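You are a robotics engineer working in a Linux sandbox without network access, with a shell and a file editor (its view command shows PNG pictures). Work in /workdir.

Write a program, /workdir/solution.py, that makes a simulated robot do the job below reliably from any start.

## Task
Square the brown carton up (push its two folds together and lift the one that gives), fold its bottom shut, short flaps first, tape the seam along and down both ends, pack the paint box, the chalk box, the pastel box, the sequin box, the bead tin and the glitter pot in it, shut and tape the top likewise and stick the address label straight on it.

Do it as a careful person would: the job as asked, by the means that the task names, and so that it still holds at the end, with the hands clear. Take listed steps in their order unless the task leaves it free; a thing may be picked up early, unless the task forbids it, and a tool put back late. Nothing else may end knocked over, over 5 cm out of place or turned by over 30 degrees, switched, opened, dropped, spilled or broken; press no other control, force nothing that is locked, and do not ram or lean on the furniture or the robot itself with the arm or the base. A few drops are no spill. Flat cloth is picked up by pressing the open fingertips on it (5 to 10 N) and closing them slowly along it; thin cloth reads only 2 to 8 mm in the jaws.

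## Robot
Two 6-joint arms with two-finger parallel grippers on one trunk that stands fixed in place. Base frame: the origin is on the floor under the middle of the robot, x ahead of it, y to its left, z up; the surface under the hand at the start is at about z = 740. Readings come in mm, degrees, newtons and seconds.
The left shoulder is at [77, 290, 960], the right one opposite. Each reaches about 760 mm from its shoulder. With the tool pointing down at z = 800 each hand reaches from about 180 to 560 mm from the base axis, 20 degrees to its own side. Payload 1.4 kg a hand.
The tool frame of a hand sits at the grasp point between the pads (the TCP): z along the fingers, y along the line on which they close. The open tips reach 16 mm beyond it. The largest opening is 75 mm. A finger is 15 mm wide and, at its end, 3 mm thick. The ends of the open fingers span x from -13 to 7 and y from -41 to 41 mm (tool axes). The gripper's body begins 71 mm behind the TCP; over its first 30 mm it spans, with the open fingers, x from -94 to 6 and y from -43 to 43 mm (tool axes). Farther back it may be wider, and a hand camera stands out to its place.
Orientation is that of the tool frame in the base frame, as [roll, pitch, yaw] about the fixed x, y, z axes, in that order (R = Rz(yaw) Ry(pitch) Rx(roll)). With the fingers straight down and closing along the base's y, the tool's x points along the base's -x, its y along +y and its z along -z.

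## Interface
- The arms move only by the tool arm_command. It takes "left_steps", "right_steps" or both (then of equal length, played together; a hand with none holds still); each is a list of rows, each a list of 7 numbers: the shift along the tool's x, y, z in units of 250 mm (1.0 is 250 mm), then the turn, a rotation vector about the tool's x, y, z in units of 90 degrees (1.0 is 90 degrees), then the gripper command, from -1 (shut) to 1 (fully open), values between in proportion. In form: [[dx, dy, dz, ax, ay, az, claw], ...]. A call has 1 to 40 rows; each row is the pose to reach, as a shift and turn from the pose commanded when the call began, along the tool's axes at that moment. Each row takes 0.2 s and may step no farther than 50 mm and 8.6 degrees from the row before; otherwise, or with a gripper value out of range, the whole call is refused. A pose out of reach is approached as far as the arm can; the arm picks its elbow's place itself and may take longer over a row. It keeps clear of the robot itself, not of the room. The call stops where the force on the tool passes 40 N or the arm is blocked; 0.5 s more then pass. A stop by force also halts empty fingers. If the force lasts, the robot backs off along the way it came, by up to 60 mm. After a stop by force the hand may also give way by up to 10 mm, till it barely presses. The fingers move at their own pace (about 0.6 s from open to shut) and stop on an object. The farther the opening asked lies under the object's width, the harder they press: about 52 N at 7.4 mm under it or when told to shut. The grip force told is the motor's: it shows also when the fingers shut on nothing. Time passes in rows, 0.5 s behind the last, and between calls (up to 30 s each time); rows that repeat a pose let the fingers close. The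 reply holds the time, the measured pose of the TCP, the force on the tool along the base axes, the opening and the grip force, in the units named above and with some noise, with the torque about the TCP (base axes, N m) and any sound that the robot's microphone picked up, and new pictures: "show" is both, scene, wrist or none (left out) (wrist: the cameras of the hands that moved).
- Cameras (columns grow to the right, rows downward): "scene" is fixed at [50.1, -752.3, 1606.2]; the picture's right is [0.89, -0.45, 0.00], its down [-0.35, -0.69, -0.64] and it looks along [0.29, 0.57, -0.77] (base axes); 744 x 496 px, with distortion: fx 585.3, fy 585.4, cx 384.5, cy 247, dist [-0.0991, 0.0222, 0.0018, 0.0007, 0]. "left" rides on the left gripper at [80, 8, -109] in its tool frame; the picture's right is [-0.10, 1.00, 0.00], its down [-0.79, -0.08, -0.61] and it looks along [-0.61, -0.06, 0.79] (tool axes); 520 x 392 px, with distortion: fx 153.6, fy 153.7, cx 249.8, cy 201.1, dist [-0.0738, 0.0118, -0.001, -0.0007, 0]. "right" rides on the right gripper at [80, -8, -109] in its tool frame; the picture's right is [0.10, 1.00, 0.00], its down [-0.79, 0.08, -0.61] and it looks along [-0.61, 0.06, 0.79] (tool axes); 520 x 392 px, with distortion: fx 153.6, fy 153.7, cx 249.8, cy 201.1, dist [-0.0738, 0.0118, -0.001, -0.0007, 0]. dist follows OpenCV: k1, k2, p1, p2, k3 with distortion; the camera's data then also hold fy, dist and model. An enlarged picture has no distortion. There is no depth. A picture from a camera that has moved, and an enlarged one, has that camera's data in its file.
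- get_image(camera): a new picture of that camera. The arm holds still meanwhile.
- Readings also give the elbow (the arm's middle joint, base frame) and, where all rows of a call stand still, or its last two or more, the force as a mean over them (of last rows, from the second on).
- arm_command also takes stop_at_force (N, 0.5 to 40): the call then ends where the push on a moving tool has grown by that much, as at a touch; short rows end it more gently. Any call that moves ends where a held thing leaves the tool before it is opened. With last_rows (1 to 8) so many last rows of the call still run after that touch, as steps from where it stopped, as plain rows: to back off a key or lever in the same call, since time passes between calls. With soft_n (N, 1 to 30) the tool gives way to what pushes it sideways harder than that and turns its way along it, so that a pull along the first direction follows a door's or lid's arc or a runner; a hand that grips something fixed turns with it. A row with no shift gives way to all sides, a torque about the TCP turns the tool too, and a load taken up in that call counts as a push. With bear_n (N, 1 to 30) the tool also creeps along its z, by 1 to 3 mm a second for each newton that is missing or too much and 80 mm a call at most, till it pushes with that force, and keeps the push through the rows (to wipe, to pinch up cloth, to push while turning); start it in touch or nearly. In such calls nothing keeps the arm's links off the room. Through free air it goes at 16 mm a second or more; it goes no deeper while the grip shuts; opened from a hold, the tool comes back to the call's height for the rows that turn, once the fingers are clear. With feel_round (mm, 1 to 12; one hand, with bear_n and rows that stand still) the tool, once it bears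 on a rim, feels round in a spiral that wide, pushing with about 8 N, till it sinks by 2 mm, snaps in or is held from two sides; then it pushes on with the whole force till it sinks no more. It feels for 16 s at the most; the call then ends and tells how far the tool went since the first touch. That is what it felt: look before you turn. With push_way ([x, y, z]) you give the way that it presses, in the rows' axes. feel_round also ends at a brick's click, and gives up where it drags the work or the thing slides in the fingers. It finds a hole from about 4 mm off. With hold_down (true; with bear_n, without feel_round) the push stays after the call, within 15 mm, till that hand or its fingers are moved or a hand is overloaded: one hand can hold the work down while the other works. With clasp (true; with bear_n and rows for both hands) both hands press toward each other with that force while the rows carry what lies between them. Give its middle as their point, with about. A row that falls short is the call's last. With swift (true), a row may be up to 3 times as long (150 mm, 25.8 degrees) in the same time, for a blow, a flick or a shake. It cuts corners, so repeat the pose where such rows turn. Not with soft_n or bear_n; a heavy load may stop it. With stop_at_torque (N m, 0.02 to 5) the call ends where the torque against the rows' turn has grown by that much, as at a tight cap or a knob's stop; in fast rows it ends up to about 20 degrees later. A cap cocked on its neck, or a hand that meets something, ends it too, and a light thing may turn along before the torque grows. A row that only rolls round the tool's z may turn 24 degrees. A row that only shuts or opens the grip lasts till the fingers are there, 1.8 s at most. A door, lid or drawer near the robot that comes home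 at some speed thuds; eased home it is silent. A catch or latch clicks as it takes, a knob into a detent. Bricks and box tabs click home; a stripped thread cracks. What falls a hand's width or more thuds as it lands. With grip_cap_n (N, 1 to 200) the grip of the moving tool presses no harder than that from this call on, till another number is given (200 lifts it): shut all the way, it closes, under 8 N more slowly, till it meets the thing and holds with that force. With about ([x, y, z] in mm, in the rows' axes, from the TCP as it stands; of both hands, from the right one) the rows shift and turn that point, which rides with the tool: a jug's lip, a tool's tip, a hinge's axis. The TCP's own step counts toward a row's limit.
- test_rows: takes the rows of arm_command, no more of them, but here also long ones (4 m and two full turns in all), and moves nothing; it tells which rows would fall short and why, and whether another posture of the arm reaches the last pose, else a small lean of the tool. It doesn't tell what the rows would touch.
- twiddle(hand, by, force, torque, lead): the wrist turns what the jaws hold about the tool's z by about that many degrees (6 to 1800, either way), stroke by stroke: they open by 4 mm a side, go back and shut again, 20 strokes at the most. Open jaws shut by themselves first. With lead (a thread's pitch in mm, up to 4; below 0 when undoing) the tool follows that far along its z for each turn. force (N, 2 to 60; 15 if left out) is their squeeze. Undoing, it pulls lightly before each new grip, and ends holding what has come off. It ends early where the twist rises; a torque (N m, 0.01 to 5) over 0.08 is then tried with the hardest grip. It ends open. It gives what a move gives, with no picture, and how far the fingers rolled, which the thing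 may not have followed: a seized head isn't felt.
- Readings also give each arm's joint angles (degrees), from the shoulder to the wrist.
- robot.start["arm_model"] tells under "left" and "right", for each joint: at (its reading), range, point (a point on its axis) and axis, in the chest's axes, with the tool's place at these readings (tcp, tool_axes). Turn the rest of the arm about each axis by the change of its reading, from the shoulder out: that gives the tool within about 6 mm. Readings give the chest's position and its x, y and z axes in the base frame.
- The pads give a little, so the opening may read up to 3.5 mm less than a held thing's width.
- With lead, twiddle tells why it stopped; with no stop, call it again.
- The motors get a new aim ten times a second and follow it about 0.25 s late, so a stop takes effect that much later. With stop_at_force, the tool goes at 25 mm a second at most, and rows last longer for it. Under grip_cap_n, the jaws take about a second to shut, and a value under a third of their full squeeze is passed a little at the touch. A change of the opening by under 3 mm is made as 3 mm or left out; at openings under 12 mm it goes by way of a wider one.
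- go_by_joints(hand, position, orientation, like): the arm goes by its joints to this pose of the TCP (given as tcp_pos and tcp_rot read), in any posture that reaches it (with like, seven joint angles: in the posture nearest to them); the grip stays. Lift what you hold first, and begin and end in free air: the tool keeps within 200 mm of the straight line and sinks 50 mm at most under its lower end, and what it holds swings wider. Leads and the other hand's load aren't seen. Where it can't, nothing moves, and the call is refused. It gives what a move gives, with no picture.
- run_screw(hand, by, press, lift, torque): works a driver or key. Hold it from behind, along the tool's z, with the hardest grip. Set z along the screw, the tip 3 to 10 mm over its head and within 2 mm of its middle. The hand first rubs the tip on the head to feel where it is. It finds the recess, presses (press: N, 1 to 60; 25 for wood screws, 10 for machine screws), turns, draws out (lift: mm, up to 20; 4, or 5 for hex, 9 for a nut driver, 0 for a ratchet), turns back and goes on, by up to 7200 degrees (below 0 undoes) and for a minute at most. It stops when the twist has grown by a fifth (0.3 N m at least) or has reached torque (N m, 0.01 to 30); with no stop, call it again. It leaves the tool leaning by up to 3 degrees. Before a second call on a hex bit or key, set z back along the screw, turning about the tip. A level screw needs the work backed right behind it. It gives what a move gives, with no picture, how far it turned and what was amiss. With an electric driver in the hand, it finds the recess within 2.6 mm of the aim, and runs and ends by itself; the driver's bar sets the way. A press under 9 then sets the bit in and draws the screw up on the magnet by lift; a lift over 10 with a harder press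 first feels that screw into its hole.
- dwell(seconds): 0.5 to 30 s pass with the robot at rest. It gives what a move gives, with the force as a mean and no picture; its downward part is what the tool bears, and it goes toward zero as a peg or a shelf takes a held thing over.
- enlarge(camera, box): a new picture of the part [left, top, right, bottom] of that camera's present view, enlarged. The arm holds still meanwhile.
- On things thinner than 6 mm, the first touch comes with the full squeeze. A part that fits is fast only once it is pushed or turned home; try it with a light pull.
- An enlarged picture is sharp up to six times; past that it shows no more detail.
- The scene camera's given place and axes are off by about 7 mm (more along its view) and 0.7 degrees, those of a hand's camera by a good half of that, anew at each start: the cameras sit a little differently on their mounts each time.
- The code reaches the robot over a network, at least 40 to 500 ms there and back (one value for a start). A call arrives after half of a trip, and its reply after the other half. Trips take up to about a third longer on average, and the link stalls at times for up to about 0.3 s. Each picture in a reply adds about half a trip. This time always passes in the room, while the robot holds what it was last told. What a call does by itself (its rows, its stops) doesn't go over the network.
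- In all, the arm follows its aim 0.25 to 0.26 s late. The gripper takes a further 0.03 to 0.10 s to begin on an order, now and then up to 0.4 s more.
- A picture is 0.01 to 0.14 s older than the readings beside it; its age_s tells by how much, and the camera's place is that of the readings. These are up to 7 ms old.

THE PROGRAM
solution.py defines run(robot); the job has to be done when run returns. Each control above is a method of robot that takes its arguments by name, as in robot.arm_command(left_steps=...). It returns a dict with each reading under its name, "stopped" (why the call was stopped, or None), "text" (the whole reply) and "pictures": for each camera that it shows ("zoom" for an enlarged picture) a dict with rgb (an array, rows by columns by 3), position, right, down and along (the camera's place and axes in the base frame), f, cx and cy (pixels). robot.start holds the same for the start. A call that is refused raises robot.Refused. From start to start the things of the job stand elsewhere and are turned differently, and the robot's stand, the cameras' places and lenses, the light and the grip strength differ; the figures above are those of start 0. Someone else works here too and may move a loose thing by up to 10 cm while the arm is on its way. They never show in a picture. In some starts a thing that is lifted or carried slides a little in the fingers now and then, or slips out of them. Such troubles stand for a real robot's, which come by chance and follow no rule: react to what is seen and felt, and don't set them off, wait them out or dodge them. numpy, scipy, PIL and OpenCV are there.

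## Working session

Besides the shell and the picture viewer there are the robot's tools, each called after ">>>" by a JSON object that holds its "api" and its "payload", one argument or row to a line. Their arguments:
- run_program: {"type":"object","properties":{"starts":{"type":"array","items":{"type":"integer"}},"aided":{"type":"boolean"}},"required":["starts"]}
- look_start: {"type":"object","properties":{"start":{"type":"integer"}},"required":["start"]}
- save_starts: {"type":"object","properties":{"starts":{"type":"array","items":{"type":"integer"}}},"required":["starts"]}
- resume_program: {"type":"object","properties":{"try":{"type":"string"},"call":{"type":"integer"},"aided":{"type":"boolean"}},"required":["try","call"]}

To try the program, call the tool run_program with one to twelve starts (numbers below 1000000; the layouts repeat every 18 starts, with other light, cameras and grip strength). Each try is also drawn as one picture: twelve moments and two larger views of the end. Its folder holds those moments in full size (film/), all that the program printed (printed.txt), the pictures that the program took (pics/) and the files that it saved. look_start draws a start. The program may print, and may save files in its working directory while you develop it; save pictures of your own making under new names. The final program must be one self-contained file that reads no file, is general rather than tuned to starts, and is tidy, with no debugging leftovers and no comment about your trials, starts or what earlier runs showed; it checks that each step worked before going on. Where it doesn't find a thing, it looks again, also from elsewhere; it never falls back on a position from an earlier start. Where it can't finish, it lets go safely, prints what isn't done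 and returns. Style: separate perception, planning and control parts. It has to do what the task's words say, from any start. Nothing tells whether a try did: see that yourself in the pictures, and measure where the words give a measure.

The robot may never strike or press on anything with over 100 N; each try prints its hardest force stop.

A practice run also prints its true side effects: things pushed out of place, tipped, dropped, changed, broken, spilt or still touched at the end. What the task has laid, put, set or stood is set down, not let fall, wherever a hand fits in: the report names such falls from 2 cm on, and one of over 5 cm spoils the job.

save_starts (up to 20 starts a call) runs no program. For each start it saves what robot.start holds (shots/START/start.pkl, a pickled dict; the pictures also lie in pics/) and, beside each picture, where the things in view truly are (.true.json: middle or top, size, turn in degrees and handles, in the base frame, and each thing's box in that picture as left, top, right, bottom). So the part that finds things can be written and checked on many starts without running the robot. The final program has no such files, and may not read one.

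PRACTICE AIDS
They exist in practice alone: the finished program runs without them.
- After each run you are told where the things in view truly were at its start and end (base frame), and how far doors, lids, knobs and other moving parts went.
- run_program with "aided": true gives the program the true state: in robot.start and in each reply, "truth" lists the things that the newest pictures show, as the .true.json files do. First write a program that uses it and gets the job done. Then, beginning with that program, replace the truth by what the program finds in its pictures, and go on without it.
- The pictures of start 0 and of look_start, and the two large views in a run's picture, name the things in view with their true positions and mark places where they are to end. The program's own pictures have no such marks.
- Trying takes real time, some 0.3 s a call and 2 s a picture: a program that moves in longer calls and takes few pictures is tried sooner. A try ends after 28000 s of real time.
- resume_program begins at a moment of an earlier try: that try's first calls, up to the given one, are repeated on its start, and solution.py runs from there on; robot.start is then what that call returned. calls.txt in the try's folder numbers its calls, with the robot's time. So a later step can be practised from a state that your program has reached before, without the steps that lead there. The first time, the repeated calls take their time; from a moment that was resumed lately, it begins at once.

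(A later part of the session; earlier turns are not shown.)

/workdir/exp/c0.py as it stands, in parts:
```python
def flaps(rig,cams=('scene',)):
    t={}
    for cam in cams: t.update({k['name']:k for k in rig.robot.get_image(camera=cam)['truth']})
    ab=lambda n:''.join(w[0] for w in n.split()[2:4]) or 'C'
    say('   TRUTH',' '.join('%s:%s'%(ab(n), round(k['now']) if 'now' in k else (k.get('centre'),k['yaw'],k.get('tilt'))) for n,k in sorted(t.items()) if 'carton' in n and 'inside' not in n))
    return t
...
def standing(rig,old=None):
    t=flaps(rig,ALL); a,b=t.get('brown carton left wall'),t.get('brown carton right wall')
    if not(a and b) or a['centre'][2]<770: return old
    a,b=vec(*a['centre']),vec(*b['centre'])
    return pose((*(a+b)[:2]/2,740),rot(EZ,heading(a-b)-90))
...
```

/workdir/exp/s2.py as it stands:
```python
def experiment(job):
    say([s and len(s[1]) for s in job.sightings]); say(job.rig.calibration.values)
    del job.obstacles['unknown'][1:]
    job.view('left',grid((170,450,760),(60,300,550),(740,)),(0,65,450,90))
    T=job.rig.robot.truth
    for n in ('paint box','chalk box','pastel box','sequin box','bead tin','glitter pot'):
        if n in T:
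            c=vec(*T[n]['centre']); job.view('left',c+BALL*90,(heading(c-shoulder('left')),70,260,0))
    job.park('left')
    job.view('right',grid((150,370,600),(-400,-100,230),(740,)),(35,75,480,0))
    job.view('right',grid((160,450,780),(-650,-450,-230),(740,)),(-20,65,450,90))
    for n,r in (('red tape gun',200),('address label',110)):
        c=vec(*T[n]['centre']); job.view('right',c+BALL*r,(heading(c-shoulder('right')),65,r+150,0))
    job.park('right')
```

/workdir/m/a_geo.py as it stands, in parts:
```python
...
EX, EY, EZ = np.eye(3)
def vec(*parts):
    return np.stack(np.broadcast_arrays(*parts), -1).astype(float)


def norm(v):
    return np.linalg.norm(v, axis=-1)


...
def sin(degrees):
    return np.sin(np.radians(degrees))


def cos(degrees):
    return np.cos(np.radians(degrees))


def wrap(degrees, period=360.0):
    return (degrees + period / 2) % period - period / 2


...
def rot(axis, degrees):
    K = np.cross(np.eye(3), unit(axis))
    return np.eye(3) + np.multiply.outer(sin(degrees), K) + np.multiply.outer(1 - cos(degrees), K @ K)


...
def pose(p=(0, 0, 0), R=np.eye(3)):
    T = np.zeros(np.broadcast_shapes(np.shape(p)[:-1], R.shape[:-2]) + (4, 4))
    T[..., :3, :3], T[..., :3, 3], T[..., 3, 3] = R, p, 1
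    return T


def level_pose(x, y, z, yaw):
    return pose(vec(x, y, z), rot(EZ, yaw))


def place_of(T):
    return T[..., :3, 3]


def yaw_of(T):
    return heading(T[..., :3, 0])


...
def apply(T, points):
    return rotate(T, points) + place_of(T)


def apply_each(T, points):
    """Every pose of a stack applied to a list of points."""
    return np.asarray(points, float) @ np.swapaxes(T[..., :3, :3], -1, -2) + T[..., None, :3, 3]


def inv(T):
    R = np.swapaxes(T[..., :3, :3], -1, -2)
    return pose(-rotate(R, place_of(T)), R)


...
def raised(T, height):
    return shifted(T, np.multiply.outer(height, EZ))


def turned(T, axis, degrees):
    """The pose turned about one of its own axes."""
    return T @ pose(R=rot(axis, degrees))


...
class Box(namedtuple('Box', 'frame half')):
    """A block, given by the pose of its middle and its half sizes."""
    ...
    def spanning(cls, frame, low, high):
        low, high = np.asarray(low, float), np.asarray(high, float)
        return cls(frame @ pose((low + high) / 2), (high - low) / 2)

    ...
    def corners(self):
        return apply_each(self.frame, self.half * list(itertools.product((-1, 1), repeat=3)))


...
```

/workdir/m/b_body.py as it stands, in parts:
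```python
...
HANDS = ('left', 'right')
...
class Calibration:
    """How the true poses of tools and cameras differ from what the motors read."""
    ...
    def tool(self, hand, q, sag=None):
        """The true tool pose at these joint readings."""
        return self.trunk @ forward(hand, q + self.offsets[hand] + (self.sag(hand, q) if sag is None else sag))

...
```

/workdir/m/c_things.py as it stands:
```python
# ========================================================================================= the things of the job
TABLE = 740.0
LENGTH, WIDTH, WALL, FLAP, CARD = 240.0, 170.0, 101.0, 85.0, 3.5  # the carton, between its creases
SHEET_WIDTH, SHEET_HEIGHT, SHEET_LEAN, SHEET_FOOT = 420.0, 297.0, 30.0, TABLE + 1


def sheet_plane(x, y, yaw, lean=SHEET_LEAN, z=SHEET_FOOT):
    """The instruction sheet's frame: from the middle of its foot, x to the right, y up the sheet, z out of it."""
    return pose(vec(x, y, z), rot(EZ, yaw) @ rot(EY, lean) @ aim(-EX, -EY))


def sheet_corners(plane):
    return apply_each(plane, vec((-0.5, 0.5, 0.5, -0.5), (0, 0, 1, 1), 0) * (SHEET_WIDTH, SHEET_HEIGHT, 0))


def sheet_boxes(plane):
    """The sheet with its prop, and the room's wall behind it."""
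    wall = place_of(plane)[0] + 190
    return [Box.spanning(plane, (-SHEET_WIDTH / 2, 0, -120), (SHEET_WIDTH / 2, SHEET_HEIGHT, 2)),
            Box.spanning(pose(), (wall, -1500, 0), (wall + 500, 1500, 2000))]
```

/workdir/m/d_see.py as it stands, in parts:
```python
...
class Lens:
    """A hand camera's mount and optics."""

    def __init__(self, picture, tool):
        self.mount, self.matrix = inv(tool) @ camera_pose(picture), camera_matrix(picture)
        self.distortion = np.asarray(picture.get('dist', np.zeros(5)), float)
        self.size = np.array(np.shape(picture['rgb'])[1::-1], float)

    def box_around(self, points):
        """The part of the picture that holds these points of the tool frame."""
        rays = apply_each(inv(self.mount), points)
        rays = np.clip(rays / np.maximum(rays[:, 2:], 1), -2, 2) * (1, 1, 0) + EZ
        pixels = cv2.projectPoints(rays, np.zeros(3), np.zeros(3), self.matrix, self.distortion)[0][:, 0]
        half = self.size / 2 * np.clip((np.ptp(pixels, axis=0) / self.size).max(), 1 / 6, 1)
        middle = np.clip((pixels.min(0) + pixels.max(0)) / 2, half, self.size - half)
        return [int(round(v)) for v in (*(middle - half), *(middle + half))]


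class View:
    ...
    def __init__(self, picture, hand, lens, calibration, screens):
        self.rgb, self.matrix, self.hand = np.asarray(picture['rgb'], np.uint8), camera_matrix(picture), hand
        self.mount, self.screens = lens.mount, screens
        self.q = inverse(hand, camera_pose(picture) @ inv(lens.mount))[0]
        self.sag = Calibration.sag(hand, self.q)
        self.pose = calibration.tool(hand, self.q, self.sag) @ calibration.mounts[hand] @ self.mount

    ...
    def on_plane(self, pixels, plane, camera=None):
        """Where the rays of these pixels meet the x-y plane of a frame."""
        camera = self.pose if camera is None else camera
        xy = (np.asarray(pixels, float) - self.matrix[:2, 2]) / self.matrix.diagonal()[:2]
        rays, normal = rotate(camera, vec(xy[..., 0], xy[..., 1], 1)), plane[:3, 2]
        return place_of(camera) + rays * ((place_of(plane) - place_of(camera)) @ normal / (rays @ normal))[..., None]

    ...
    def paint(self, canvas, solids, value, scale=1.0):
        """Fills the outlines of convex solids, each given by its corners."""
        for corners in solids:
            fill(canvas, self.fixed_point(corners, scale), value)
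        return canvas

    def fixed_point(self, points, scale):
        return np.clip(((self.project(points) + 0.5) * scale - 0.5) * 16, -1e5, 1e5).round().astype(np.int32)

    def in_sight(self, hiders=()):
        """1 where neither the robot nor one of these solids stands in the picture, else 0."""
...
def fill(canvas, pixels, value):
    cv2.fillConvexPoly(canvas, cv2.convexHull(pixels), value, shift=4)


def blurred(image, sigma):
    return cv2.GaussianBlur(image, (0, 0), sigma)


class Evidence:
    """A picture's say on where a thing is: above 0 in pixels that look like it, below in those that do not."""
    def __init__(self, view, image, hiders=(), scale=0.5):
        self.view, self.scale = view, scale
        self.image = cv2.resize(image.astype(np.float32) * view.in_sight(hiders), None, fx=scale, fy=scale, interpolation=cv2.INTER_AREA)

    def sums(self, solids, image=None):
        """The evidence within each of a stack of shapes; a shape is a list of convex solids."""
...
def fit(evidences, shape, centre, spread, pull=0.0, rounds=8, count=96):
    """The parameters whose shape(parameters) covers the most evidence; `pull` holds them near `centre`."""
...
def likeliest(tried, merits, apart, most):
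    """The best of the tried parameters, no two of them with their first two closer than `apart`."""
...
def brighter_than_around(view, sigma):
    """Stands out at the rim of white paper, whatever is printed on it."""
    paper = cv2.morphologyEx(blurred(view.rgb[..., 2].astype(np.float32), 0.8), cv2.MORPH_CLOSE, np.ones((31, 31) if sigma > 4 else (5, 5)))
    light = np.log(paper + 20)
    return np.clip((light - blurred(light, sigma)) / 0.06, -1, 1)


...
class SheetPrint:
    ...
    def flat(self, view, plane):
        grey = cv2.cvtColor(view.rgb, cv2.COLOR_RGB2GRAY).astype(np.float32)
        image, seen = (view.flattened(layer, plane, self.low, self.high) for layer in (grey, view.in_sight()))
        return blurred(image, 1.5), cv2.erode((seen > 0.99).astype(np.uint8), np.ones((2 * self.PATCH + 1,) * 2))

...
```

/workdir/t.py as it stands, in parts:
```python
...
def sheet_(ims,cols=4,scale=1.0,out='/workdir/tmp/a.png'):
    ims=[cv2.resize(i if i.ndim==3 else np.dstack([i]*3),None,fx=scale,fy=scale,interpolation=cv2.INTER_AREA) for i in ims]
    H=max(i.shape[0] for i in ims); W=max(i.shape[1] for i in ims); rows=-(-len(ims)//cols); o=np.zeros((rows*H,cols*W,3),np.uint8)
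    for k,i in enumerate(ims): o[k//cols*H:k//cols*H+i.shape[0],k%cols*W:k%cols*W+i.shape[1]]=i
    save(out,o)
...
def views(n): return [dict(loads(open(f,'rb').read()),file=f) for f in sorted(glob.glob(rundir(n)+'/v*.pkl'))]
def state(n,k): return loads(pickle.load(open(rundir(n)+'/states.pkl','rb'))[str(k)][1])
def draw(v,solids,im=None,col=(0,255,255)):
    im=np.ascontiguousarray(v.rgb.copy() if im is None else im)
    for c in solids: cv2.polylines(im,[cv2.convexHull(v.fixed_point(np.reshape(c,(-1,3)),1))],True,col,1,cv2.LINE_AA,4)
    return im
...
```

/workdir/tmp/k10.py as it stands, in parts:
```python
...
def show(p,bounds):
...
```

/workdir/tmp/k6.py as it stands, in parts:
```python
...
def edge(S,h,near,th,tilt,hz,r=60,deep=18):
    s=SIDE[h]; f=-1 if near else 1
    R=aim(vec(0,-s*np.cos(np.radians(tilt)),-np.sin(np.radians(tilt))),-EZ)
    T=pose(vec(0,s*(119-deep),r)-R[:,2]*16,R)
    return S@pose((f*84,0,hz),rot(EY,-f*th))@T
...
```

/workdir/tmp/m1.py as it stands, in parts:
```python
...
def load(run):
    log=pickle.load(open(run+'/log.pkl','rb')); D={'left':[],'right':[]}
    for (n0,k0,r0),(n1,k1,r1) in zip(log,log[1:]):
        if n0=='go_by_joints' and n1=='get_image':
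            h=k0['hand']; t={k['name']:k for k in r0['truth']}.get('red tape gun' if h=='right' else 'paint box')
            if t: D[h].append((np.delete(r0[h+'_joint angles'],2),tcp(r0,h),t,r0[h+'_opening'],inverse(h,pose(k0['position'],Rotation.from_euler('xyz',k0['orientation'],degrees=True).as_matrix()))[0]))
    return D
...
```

View /workdir/tmp/a.png

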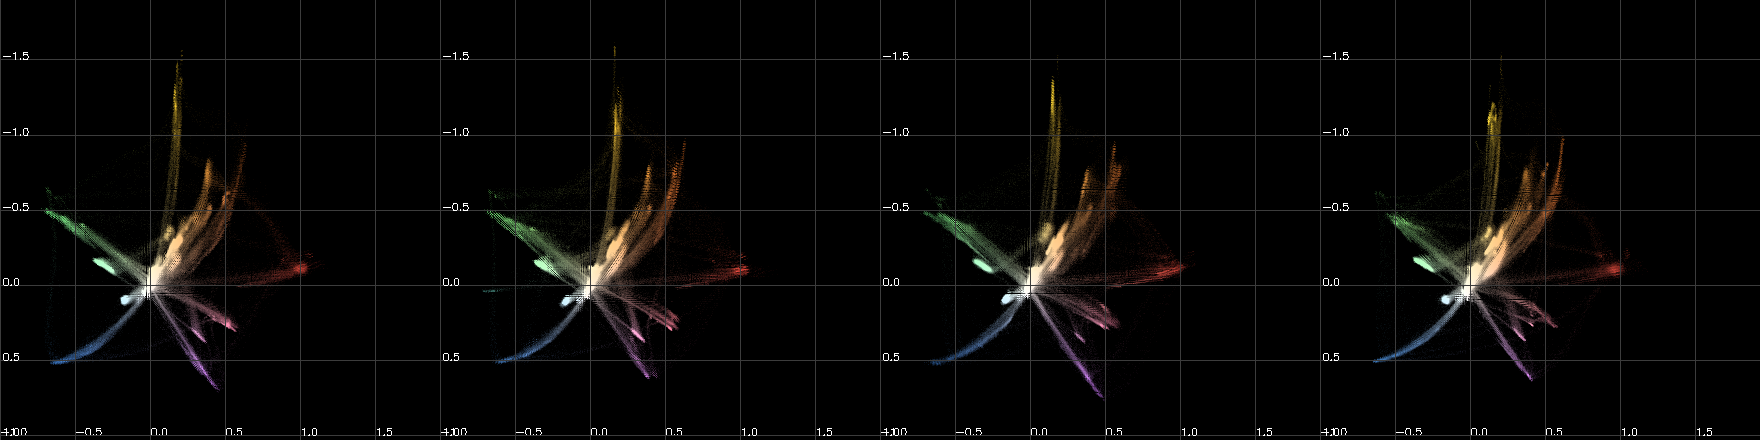

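```bash
cd /workdir && cat >> m/c_things.py <<'E'
# ---------------------------------------------------------------------------------------------------- the carton
LONG_HINGE, SHORT_HINGE = 51.5, 47.5  # from the walls' middle to the creases of the long and the short flaps
ON_FLAPS, ON_BOTTOM = LONG_HINGE + FLAP, LONG_HINGE + CARD / 2  # height of the walls' middle over the table


class Tube(namedtuple('Tube', 'frame shear')):
    """The carton lying on a long wall, flat (shear 0) to square (90). The frame is under that wall's middle, x along the tube."""

    def short_wall(self, side):
        """From its lower fold the wall runs along -y."""
        return self.frame @ pose(vec(0, side * LENGTH / 2, CARD / 2 + CARD * cos(self.shear) * (side > 0)), rot(EX, -self.shear))

    def boxes(self):
        long, short = vec(LONG_HINGE + FLAP, LENGTH / 2, CARD / 2), vec(SHORT_HINGE + FLAP, WIDTH / 2, CARD / 2)
        left, right = (self.short_wall(side) @ pose(-WIDTH / 2 * EY) for side in (1, -1))
        roof = pose(apply(left, -WIDTH / 2 * EY), self.frame[..., :3, :3]) @ pose(-LENGTH / 2 * EY)
        return [Box(raised(self.frame, CARD / 2), long), Box(roof, long), Box(left, short), Box(right, short)]


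class Carton(namedtuple('Carton', 'frame middle flaps')):
    """The carton standing. The frame is on the table, y along the seam; `middle` is the height of the walls' middle.

    Sides are numbered 0 to 3: +y (short), -x (long), -y (short), +x (long). `flaps` are the upper flaps' angles, 0 upright.
    """

    @property
    def top(self):
        return self.middle + LONG_HINGE + CARD / 2

    def side(self, k):
        """The frame at the middle of a side's upper crease: y outward, z up."""
        out, up = (WIDTH / 2, LONG_HINGE) if k % 2 else (LENGTH / 2, SHORT_HINGE)
        return turned(self.frame, EZ, 90 * k) @ pose((0, out, self.middle + up))

    def flap(self, k, angle=None):
        """The frame at a flap's crease: y out of its outer face, z toward its edge."""
        return turned(self.side(k), EX, self.flaps[..., k] if angle is None else angle)

    def flap_box(self, k, angle=None):
        half = (LENGTH if k % 2 else WIDTH - 8) / 2 - 1
        return Box.spanning(self.flap(k, angle), (-half, -CARD / 2, 0), (half, CARD / 2, FLAP))

    def wall_boxes(self):
        halves = [(LENGTH if k % 2 else WIDTH) / 2 + CARD / 2 for k in range(4)]
        walls = [Box.spanning(self.side(k), (-h, -CARD / 2, -self.middle - (LONG_HINGE if k % 2 else SHORT_HINGE)), (h, CARD / 2, 0))
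                 for k, h in enumerate(halves)]
        return walls + [Box.spanning(self.frame, (-WIDTH / 2, -LENGTH / 2, 0), (WIDTH / 2, LENGTH / 2, 2 * CARD))] * (self.middle < ON_FLAPS)

    def boxes(self):
        return self.wall_boxes() + [self.flap_box(k) for k in range(4)]

    def facing(self, yaw):
        """The same carton, described by whichever of its two frames is nearer to this yaw."""
        if abs(wrap(yaw_of(self.frame) - yaw)) <= 90:
            return self
        return Carton(turned(self.frame, EZ, 180), self.middle, np.roll(self.flaps, 2))


# ------------------------------------------------------------------------------- the goods, the gun and the label
def drum(frame, radius, low, high):
    """Corners of a cylinder about a frame's z."""
    angles = np.arange(0, 360, 15)[:, None]
    return apply_each(frame, vec(radius * cos(angles), radius * sin(angles), vec(low, high)).reshape(-1, 3))


class Good(namedtuple('Good', 'name size round tint')):
    """One of the things to be packed. Its frame is under its middle, x along its length."""

    def box(self, frame):
        return Box(raised(frame, self.size[2] / 2), vec(*self.size) / 2)

    def solid(self, frame, more=0.0):
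        length, width, height = self.size
        if self.round:
            return drum(frame, width / 2 + more, 0, height)
        return Box(raised(frame, height / 2), vec(length + 2 * more, width + 2 * more, height) / 2).corners()


GOODS = [Good('paint box', (90, 45, 28), False, (-0.6, -0.45)), Good('chalk box', (85, 52, 22), False, (-0.5, 0.46)),
         Good('pastel box', (75, 48, 20), False, (0.56, -0.75)), Good('sequin box', (60, 45, 24), False, (0.36, 0.56)),
         Good('bead tin', (52, 52, 24), True, (0.16, -1.1)), Good('glitter pot', (42, 42, 32), True, (0.48, 0.24))]

# The gun's frame is at the roller's middle: x from the handle to the roller, y toward the roll, z along the roller.
GUN_LYING, ROLLER, TAPE_WIDTH = 29.0, 12.0, 50.0  # the frame's height when it lies; the roller's radius
ROLL, ROLL_RADIUS, HUB_RADIUS = pose((-106.5, 58.5, 0)), 54.0, 38.0
HANDLE = ((-295, 21.5, -16), (-175, 43.5, 16))
GUN_CENTRE, GUN_WEIGHT = vec(-110, 42, -4), 3.7
GUN_BALLS = np.array([(0, 0, z, 13) for z in (-17, 0, 17)] + [(-30, 20, z, 17) for z in (-15, 12)]
                     + [(-106.5 + 30 * cos(a), 58.5 + 30 * sin(a), 0, 32) for a in range(0, 360, 45)]
                     + [(x, 32.5, 0, 18) for x in range(-280, -170, 25)], float)


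def gun_boxes(frame):
    return [Box.spanning(frame, *span) for span in (HANDLE, ((-160, 22, -29), (-53, 95, 27)), ((-143, 5, -29), (-70, 112, 27)),
                                                    ((-60, -12, -29), (12, 40, 27)))]


# The label's frame is at its middle, x along its length and away from the end that stands out over the feeder.
LABEL_LENGTH, LABEL_WIDTH, FEEDER_HEIGHT = 114.0, 76.0, 75.0


def label_corners(frame):
    return apply_each(frame, vec((-1, 1, 1, -1), (-1, -1, 1, 1), 0) * (LABEL_LENGTH / 2, LABEL_WIDTH / 2, 0))


def feeder_box(label):
    return Box.spanning(label, (-27, -60, -FEEDER_HEIGHT), (91, 60, -1))


E
python3 - <<'E'
s=open('/workdir/m/d_see.py').read()
s=s.replace('''        self.mount, self.screens = lens.mount, screens
''','''        self.mount, self.white, self.screens = lens.mount, lens.white, screens
''')
s=s.replace('''        self.size = np.array(np.shape(picture['rgb'])[1::-1], float)
''','''        self.size, self.white = np.array(np.shape(picture['rgb'])[1::-1], float), np.zeros(2)
''')
s=s.replace('"""A hand camera\'s mount and optics."""','"""A hand camera\'s mount and optics, and the tint that white has in it."""')
s+='''def paper_white(sightings):
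    """The tint of the sheet's paper in these sightings."""
    paper = np.concatenate([view.rgb[view.paint(np.zeros(view.rgb.shape[:2], np.uint8), [view.on_plane(pixels, pose((0, 0, 0)))], 1) > 0]
                            for view, _, pixels in sightings]).astype(np.float32)
    paper = paper[paper.max(-1) < 252]
    return np.median(tint_of(paper[paper.sum(-1) >= np.percentile(paper.sum(-1), 60)]), 0)


# --------------------------------------------------------------------------------------------------------- colours
CARDBOARD, TAPE_ROLL, RED = (0.2, -0.37), (0.38, -0.76), (0.92, -0.1)


def tint_of(rgb):
    """Red and blue against green, whatever the brightness."""
    logs = np.log(rgb + 8)
    return logs[..., ::2] - logs[..., 1:2]


class Colours:
    """What the pixels of a view look like; each answer runs from -1 (no) to 1 (yes)."""

    def __init__(self, view):
        rgb = blurred(view.rgb.astype(np.float32), 0.8)
        self.tint, self.light = tint_of(rgb) - view.white.astype(np.float32), rgb.mean(-1)
        self.grey = np.clip((0.11 - norm(self.tint - np.float32((0, 0.02)))) / 0.03, -1, 1)
        greys = self.light[(self.grey > 0) & (self.light > 0.55 * np.median(self.light))]
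        self.table_light = np.percentile(greys, 50) if greys.size > 500 else np.median(self.light)

    def like(self, tint, palest=0.4, deepest=3.0, degrees=14):
        x, y = np.float32(tint) / np.dot(tint, tint)
        along, across = self.tint[..., 0] * x + self.tint[..., 1] * y, np.abs(self.tint[..., 1] * x - self.tint[..., 0] * y)
        margins = [(along - palest) / 0.15, (deepest - along) / 0.15, (np.radians(degrees) * along - across) / 0.05, (self.light - 22) / 6]
        return np.clip(np.minimum.reduce(margins), -1, 1)

    def cardboard(self):
        return self.like(CARDBOARD, 0.58, 1.75, 12)

    def white(self):
        return np.minimum(np.clip((0.3 - norm(self.tint)) / 0.05, -1, 1), np.clip((self.light / self.table_light - 1.25) / 0.08, -1, 1))

    def dark(self):
        return np.minimum(np.clip((0.3 - norm(self.tint)) / 0.05, -1, 1), np.clip((0.55 - self.light / self.table_light) / 0.08, -1, 1))


def lying(p, height=0.0):
    return level_pose(p[..., 0], p[..., 1], TABLE + height, p[..., 2])


def flat_place(frame):
    return vec(*place_of(frame)[:2], yaw_of(frame))


def match(evidences, solids):
    """How well a shape agrees with the pictures (-1 to 1), and the share of it that they show."""
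    solids = [corners[None] for corners in solids]
    agreed, shown = (sum(e.sums(solids, image(e))[0] for e in evidences) for image in (lambda e: e.image, lambda e: e.seen))
    whole = sum(e.area(solids) for e in evidences)
    return float(agreed / max(shown, 1)), float(shown / max(whole, 1))


def locate(views, image_of, shape, guess, spread, sweep=None, hiders=(), pull=0.0):
    """Fits shape(parameters) to what image_of(view) marks. `sweep` holds rough places to be tried first."""
    images = [image_of(view) for view in views]
    rough, fine = ([Evidence(view, image, hiders, scale) for view, image in zip(views, images)] for scale in (0.25, 0.75))
    starts = [np.asarray(guess, float)] if sweep is None else likeliest(sweep, sum(e.sums(shape(sweep)) for e in rough), 40, 3)
    best, _ = max((fit(rough, shape, start, spread, pull, rounds=9) for start in starts), key=lambda found: found[1])
    best, _ = fit(fine, shape, best, np.asarray(spread) / 5, pull / 25, rounds=7, count=64)
    return (best, *match(fine, shape(best)))


def sweep_over(xs, ys, yaws, *rest):
    return np.array(list(itertools.product(xs, ys, yaws, *rest)), float)


# ---------------------------------------------------------------------------------------------- finding the things
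def corners_of(boxes):
    return [box.corners() for box in boxes]


def cardboard_in(view):
    return Colours(view).cardboard()


def find_tube(views, guess=None):
    """The carton as it lies. Without a guess it is taken to be flat."""
    def shape(p):
        return corners_of(Tube(lying(p), p[..., 3]).boxes())

    if guess is None:
        sweep = sweep_over(range(200, 580, 35), range(-200, 230, 35), (-24, -8, 8, 24), (2,))
        best, score, shown = locate(views, cardboard_in, shape, None, (20, 20, 6, 0.01), sweep)
    else:
        best, score, shown = locate(views, cardboard_in, shape, (*flat_place(guess.frame), guess.shear), (25, 25, 6, 15 if guess.shear > 5 else 0.01))
    return Tube(lying(best), best[3]) if score > 0.5 and shown > 0.4 else None


def find_good(views, good, guess=None, reach=0.0, hiders=()):
    """The frame of one of the goods: anywhere on the table's left, or within reach of a guess."""
    def image_of(view):
        colours = Colours(view)
        return np.maximum(colours.like(good.tint, 0.3), np.minimum(colours.white(), 0.15))

    def shape(p):
        return [good.solid(lying(p))]

    yaws = (0,) if good.round else range(0, 180, 30)
    if guess is None:
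        sweep = sweep_over(range(150, 800, 18), range(20, 600, 18), yaws)
        tables = [Evidence(view, Colours(view).grey, hiders, 0.25) for view in views]
        ring = sum(e.sums([good.solid(lying(sweep), 25)]) - e.sums(shape(sweep)) for e in tables)
        sweep = sweep[ring > 0]
    else:
        sweep = flat_place(guess) * (1, 1, 0) + sweep_over(*[np.arange(-reach, reach + 1, 15)] * 2, yaws)
    if not len(sweep):
        return None
    best, score, shown = locate(views, image_of, shape, None, (8, 8, 12), sweep, hiders)
    return lying(best), score, shown


def gun_colours(view):
    colours = Colours(view)
    return np.maximum(colours.like(TAPE_ROLL, 0.72, 2, 16), colours.like(RED, 0.4, 2, 40))


def gun_solids(frame):
    return [drum(frame @ ROLL, ROLL_RADIUS, -TAPE_WIDTH / 2, TAPE_WIDTH / 2), Box.spanning(frame, *HANDLE).corners()]


def find_gun(views, guess=None, hiders=()):
    """The frame of the tape gun as it lies."""
    def frame(p):
        return lying(p, GUN_LYING) @ inv(ROLL)

    if guess is None:
        sweep = sweep_over(range(250, 700, 25), range(-650, -150, 25), range(-45, 120, 15))
    else:
        sweep = flat_place(guess @ ROLL) + sweep_over(range(-120, 121, 20), range(-120, 121, 20), range(-45, 46, 15))
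    best, score, shown = locate(views, gun_colours, lambda p: gun_solids(frame(p)), None, (12, 12, 8), sweep, hiders)
    return frame(best), score, shown


def find_label(views, guess=None, hiders=()):
    """The frame of the label on its feeder."""
    def feeder_colours(view):
        colours = Colours(view)
        return np.maximum(colours.dark(), np.minimum(colours.white(), 0.3))

    def on_feeder(p):
        return lying(p, FEEDER_HEIGHT)

    if guess is None:
        sweep = sweep_over(range(500, 860, 20), range(-650, -180, 20), (-30, 0, 30))
    else:
        sweep = flat_place(guess) * (1, 1, 0) + sweep_over(range(-120, 121, 20), range(-120, 121, 20), (-30, 0, 30))
    rough, _, _ = locate(views, feeder_colours, lambda p: [feeder_box(on_feeder(p)).corners()], None, (12, 12, 10), sweep, hiders)
    best, score, shown = locate(views, lambda view: brighter_than_around(view, 6), lambda p: [label_corners(on_feeder(p))], rough, (6, 6, 4), None, hiders)
    return on_feeder(best), score, shown


'''
s=s.replace('''        self.view, self.scale = view, scale
        self.image = cv2.resize(image.astype(np.float32) * view.in_sight(hiders), None, fx=scale, fy=scale, interpolation=cv2.INTER_AREA)
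''','''        self.view, self.scale, seen = view, scale, view.in_sight(hiders)
        self.image, self.seen = (cv2.resize(layer, None, fx=scale, fy=scale, interpolation=cv2.INTER_AREA)
                                 for layer in (image.astype(np.float32) * seen, seen))

    def area(self, solids):
        """The pixels that one shape would cover in a picture without borders."""
        pixels = [self.view.fixed_point(corners[0], 0.25) for corners in solids]
        low = np.concatenate(pixels).min(0)
        canvas = np.zeros(np.minimum((np.concatenate(pixels).max(0) - low)[::-1] // 16 + 2, 1500), np.uint8)
        for outline in pixels:
            fill(canvas, outline - low, 1)
        return 16.0 * np.count_nonzero(canvas)
''')
s=s.replace('''    paper = np.concatenate([view.rgb[view.paint(np.zeros(view.rgb.shape[:2], np.uint8), [view.on_plane(pixels, pose((0, 0, 0)))], 1) > 0]
                            for view, _, pixels in sightings]).astype(np.float32)
    paper = paper[paper.max(-1) < 252]
''','''    paper = []
    for view, _, pixels in sightings:
        inside = np.zeros(view.rgb.shape[:2], np.uint8)
        fill(inside, (16 * pixels).astype(np.int32), 1)
        paper.append(view.rgb[(inside > 0) & (view.rgb.max(-1) < 253)])
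    paper = np.concatenate(paper).astype(np.float32)
''')
open('/workdir/m/d_see.py','w').write(s)
E
cat > tmp/p5.py <<'E'
from t import *
np.set_printoptions(precision=1)
ims=[]
for s in (0,4,5,7):
    job=state((48,s),'x')[0]; S=[x for x in job.sightings if x]; cal=Calibration(pickle.load(open(f'tmp/cal48_{s}.pkl','rb'))[0])
    W={h:paper_white([x for x in S if x[0].hand==h]) for h in HANDS}; D=views((48,s)); T={}
    for d in D:
        v=d['view']; v.white=W[v.hand]; v.pose=cal.tool(v.hand,v.q,v.sag)@cal.mounts[v.hand]@v.mount; T.update(d['truth'])
    V=[d['view'] for d in D]; pairs=[]; t0=time.time(); sol=[]
    for k,g in enumerate(GOODS):
        r=find_good([V[-11]],g); F,sc,sh=find_good([V[-10+k]],g,r[0],30); sol.append(g.solid(r[0]))
        pairs.append((g.name,flat_place(F),vec(*T[g.name]['centre'][:2],T[g.name]['yaw']),'%.2f %.2f wide %.2f %.2f %s'%(sc,sh,r[1],r[2],(r[0]-F)[:2,3])))
        if k==1: ims.append(draw(V[-9],[g.solid(F)]))
    ims.append(draw(V[-11],sol))
    tb=find_tube([V[-4]]); k=T['brown carton']; pairs.append(('tube',flat_place(tb.frame),vec(*k['centre'][:2],k['yaw']+90),'')); ims.append(draw(V[-4],corners_of(tb.boxes())))
    G0=find_gun([V[-3]]); G,sc,sh=find_gun([V[-2]],G0[0]); k=T['red tape gun']; pairs.append(('gun',flat_place(G@pose((-141.5,50.5,0))),vec(*k['centre'][:2],k['yaw']),'%.2f %.2f %s'%(sc,sh,(G0[0]-G)[:2,3]))); ims.append(draw(V[-2],gun_solids(G)))
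    L0=find_label([V[-3]]); L,sc,sh=find_label([V[-1]],L0[0]); k=T['address label']; pairs.append(('label',flat_place(L),vec(*k['centre'][:2],k['yaw']+90),'%.2f %.2f %s'%(sc,sh,(L0[0]-L)[:2,3]))); ims.append(draw(V[-1],[label_corners(L),feeder_box(L).corners()]))
    A=np.array([p[1] for p in pairs]); B=np.array([p[2] for p in pairs])
    f=lambda x:(A[:,:2]@rot(EZ,x[2])[:2,:2].T+x[:2]-B[:,:2])
    x=least_squares(lambda x:f(x).ravel(),np.zeros(3),loss='soft_l1').x
    print(s,'gauge',x,'%.0fs'%(time.time()-t0),'feeder',apply(inv(level_pose(*T['address label']['centre'],T['address label']['yaw']+90)),T['label feeder']['centre']),T['label feeder']['size'],T['label feeder']['yaw']-T['address label']['yaw'])
    for p,e in zip(pairs,f(x)): print('   ',p[0][:6],e,'%.1f'%wrap(p[1][2]+x[2]-p[2][2],180),p[3])
sheet_(ims,5,0.7)
E
./py tmp/p5.py
```

```text
0 gauge [-61.  -45.4   5. ] 4s feeder [ 26.3   0.8 -38. ] [120.0, 118.0, 75.0] 0.0
    paint  [ 151.1 -122. ] 8.0 0.00 0.00 wide 0.15 0.81 [30. 30.]
    chalk  [ 318.7 -139.9] 56.0 0.00 0.00 wide 0.15 0.77 [30. 30.]
    pastel [  -0.1 -209.9] -3.8 0.14 0.43 wide 0.20 0.76 [ 44.7 -58.5]
    sequin [  71.7 -227.5] -15.0 0.00 0.00 wide 0.15 0.77 [30. 30.]
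    bead t [-82.1  28.8] -75.5 0.62 0.95 wide 0.63 0.76 [-3.4  5.9]
    glitte [-84.7  16.8] -66.1 0.67 0.93 wide 0.80 0.44 [-1.3  1.8]
    tube [-0.2  0.1] 5.6 
    gun [0.2 2.9] 5.6 0.65 0.91 [ 1.3 -5.6]
    label [-12.6  34.1] 7.5 0.26 0.96 [-34.8 111.7]
4 gauge [ 7.4 -1.   0.1] 5s feeder [ 25.1   0.2 -38. ] [120.0, 118.0, 75.0] 0.0
    paint  [-0.6  0. ] -0.2 0.31 0.96 wide 0.29 0.87 [-28.6 -18.4]
    chalk  [362.8  37. ] -77.9 0.00 0.00 wide 0.15 0.90 [30. 30.]
    pastel [ -96.9 -293.5] 51.1 0.00 0.00 wide 0.28 0.83 [30. 30.]
    sequin [-0.9 -1.2] 0.7 0.37 0.96 wide 0.31 0.93 [20.2 10. ]
    bead t [0.8 0.9] -67.4 0.62 0.95 wide 0.62 0.81 [-0.  -3.8]
    glitte [-0.6 -2.2] 5.0 0.73 0.94 wide 0.75 0.84 [-0.7 -2.1]
    tube [1. 2.] -1.1 
    gun [6.1 4. ] -1.4 0.65 0.91 [-1.1 -2.4]
    label [-0.8 -1.8] -0.5 0.27 0.95 [-6.1  2.8]
5 gauge [-1.3  4.3 -4. ] 4s feeder [ 25.2  -0.3 -38. ] [120.0, 118.0, 75.0] 0.0
    paint  [139.6 215.6] 32.0 0.00 0.00 wide 0.21 0.42 [30. 15.]
    chalk  [ 289.3 -136.2] 21.0 0.00 0.00 wide 0.15 0.89 [30. 30.]
    pastel [ 484.8 -504.4] 57.0 0.00 0.00 wide 0.48 0.87 [30. 30.]
    sequin [-1.3 -0.6] -0.7 0.31 0.96 wide 0.36 0.82 [-3.3  1.6]
    bead t [-1.4  1.5] -24.2 0.61 0.96 wide 0.62 0.86 [-3.2 -2.3]
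    glitte [-3.2 -0.2] -10.0 0.67 0.95 wide 0.70 0.84 [0.9 1.9]
    tube [  1.  -10.1] -0.4 
    gun [-0.2  3. ] 0.3 0.69 0.91 [ 1.2 -2.1]
    label [-3.3  2.5] -7.0 0.26 0.94 [-6.2 -3.1]
7 gauge [-4.6 -3.7  0. ] 4s feeder [ 26.    0.3 -38. ] [120.0, 118.0, 75.0] 0.0
    paint  [169.4 168.9] 70.0 0.00 0.00 wide 0.27 0.86 [30. 30.]
    chalk  [-1.1 -1. ] -0.2 0.24 0.95 wide 0.21 0.88 [47.  -7.8]
    pastel [0.6 0.2] 0.6 0.28 0.95 wide 0.29 0.88 [  3.4 -11.6]
    sequin [-0.5 -3.5] -0.6 0.39 0.95 wide 0.43 0.82 [ 4.8 -4.8]
    bead t [ 0.3 -1. ] 19.4 0.62 0.95 wide 0.65 0.79 [-0.6 -0.4]
    glitte [-0.8 -0.7] -34.0 0.54 0.93 wide 0.65 0.85 [2.9 0.7]
    tube [0.4 3.6] -1.2 
    gun [ 0.9 -0.1] -0.7 0.68 0.92 [-0.  -0.4]
    label [-47.6  10.8] -52.5 0.06 0.96 [ 37.6 -12.6]
```

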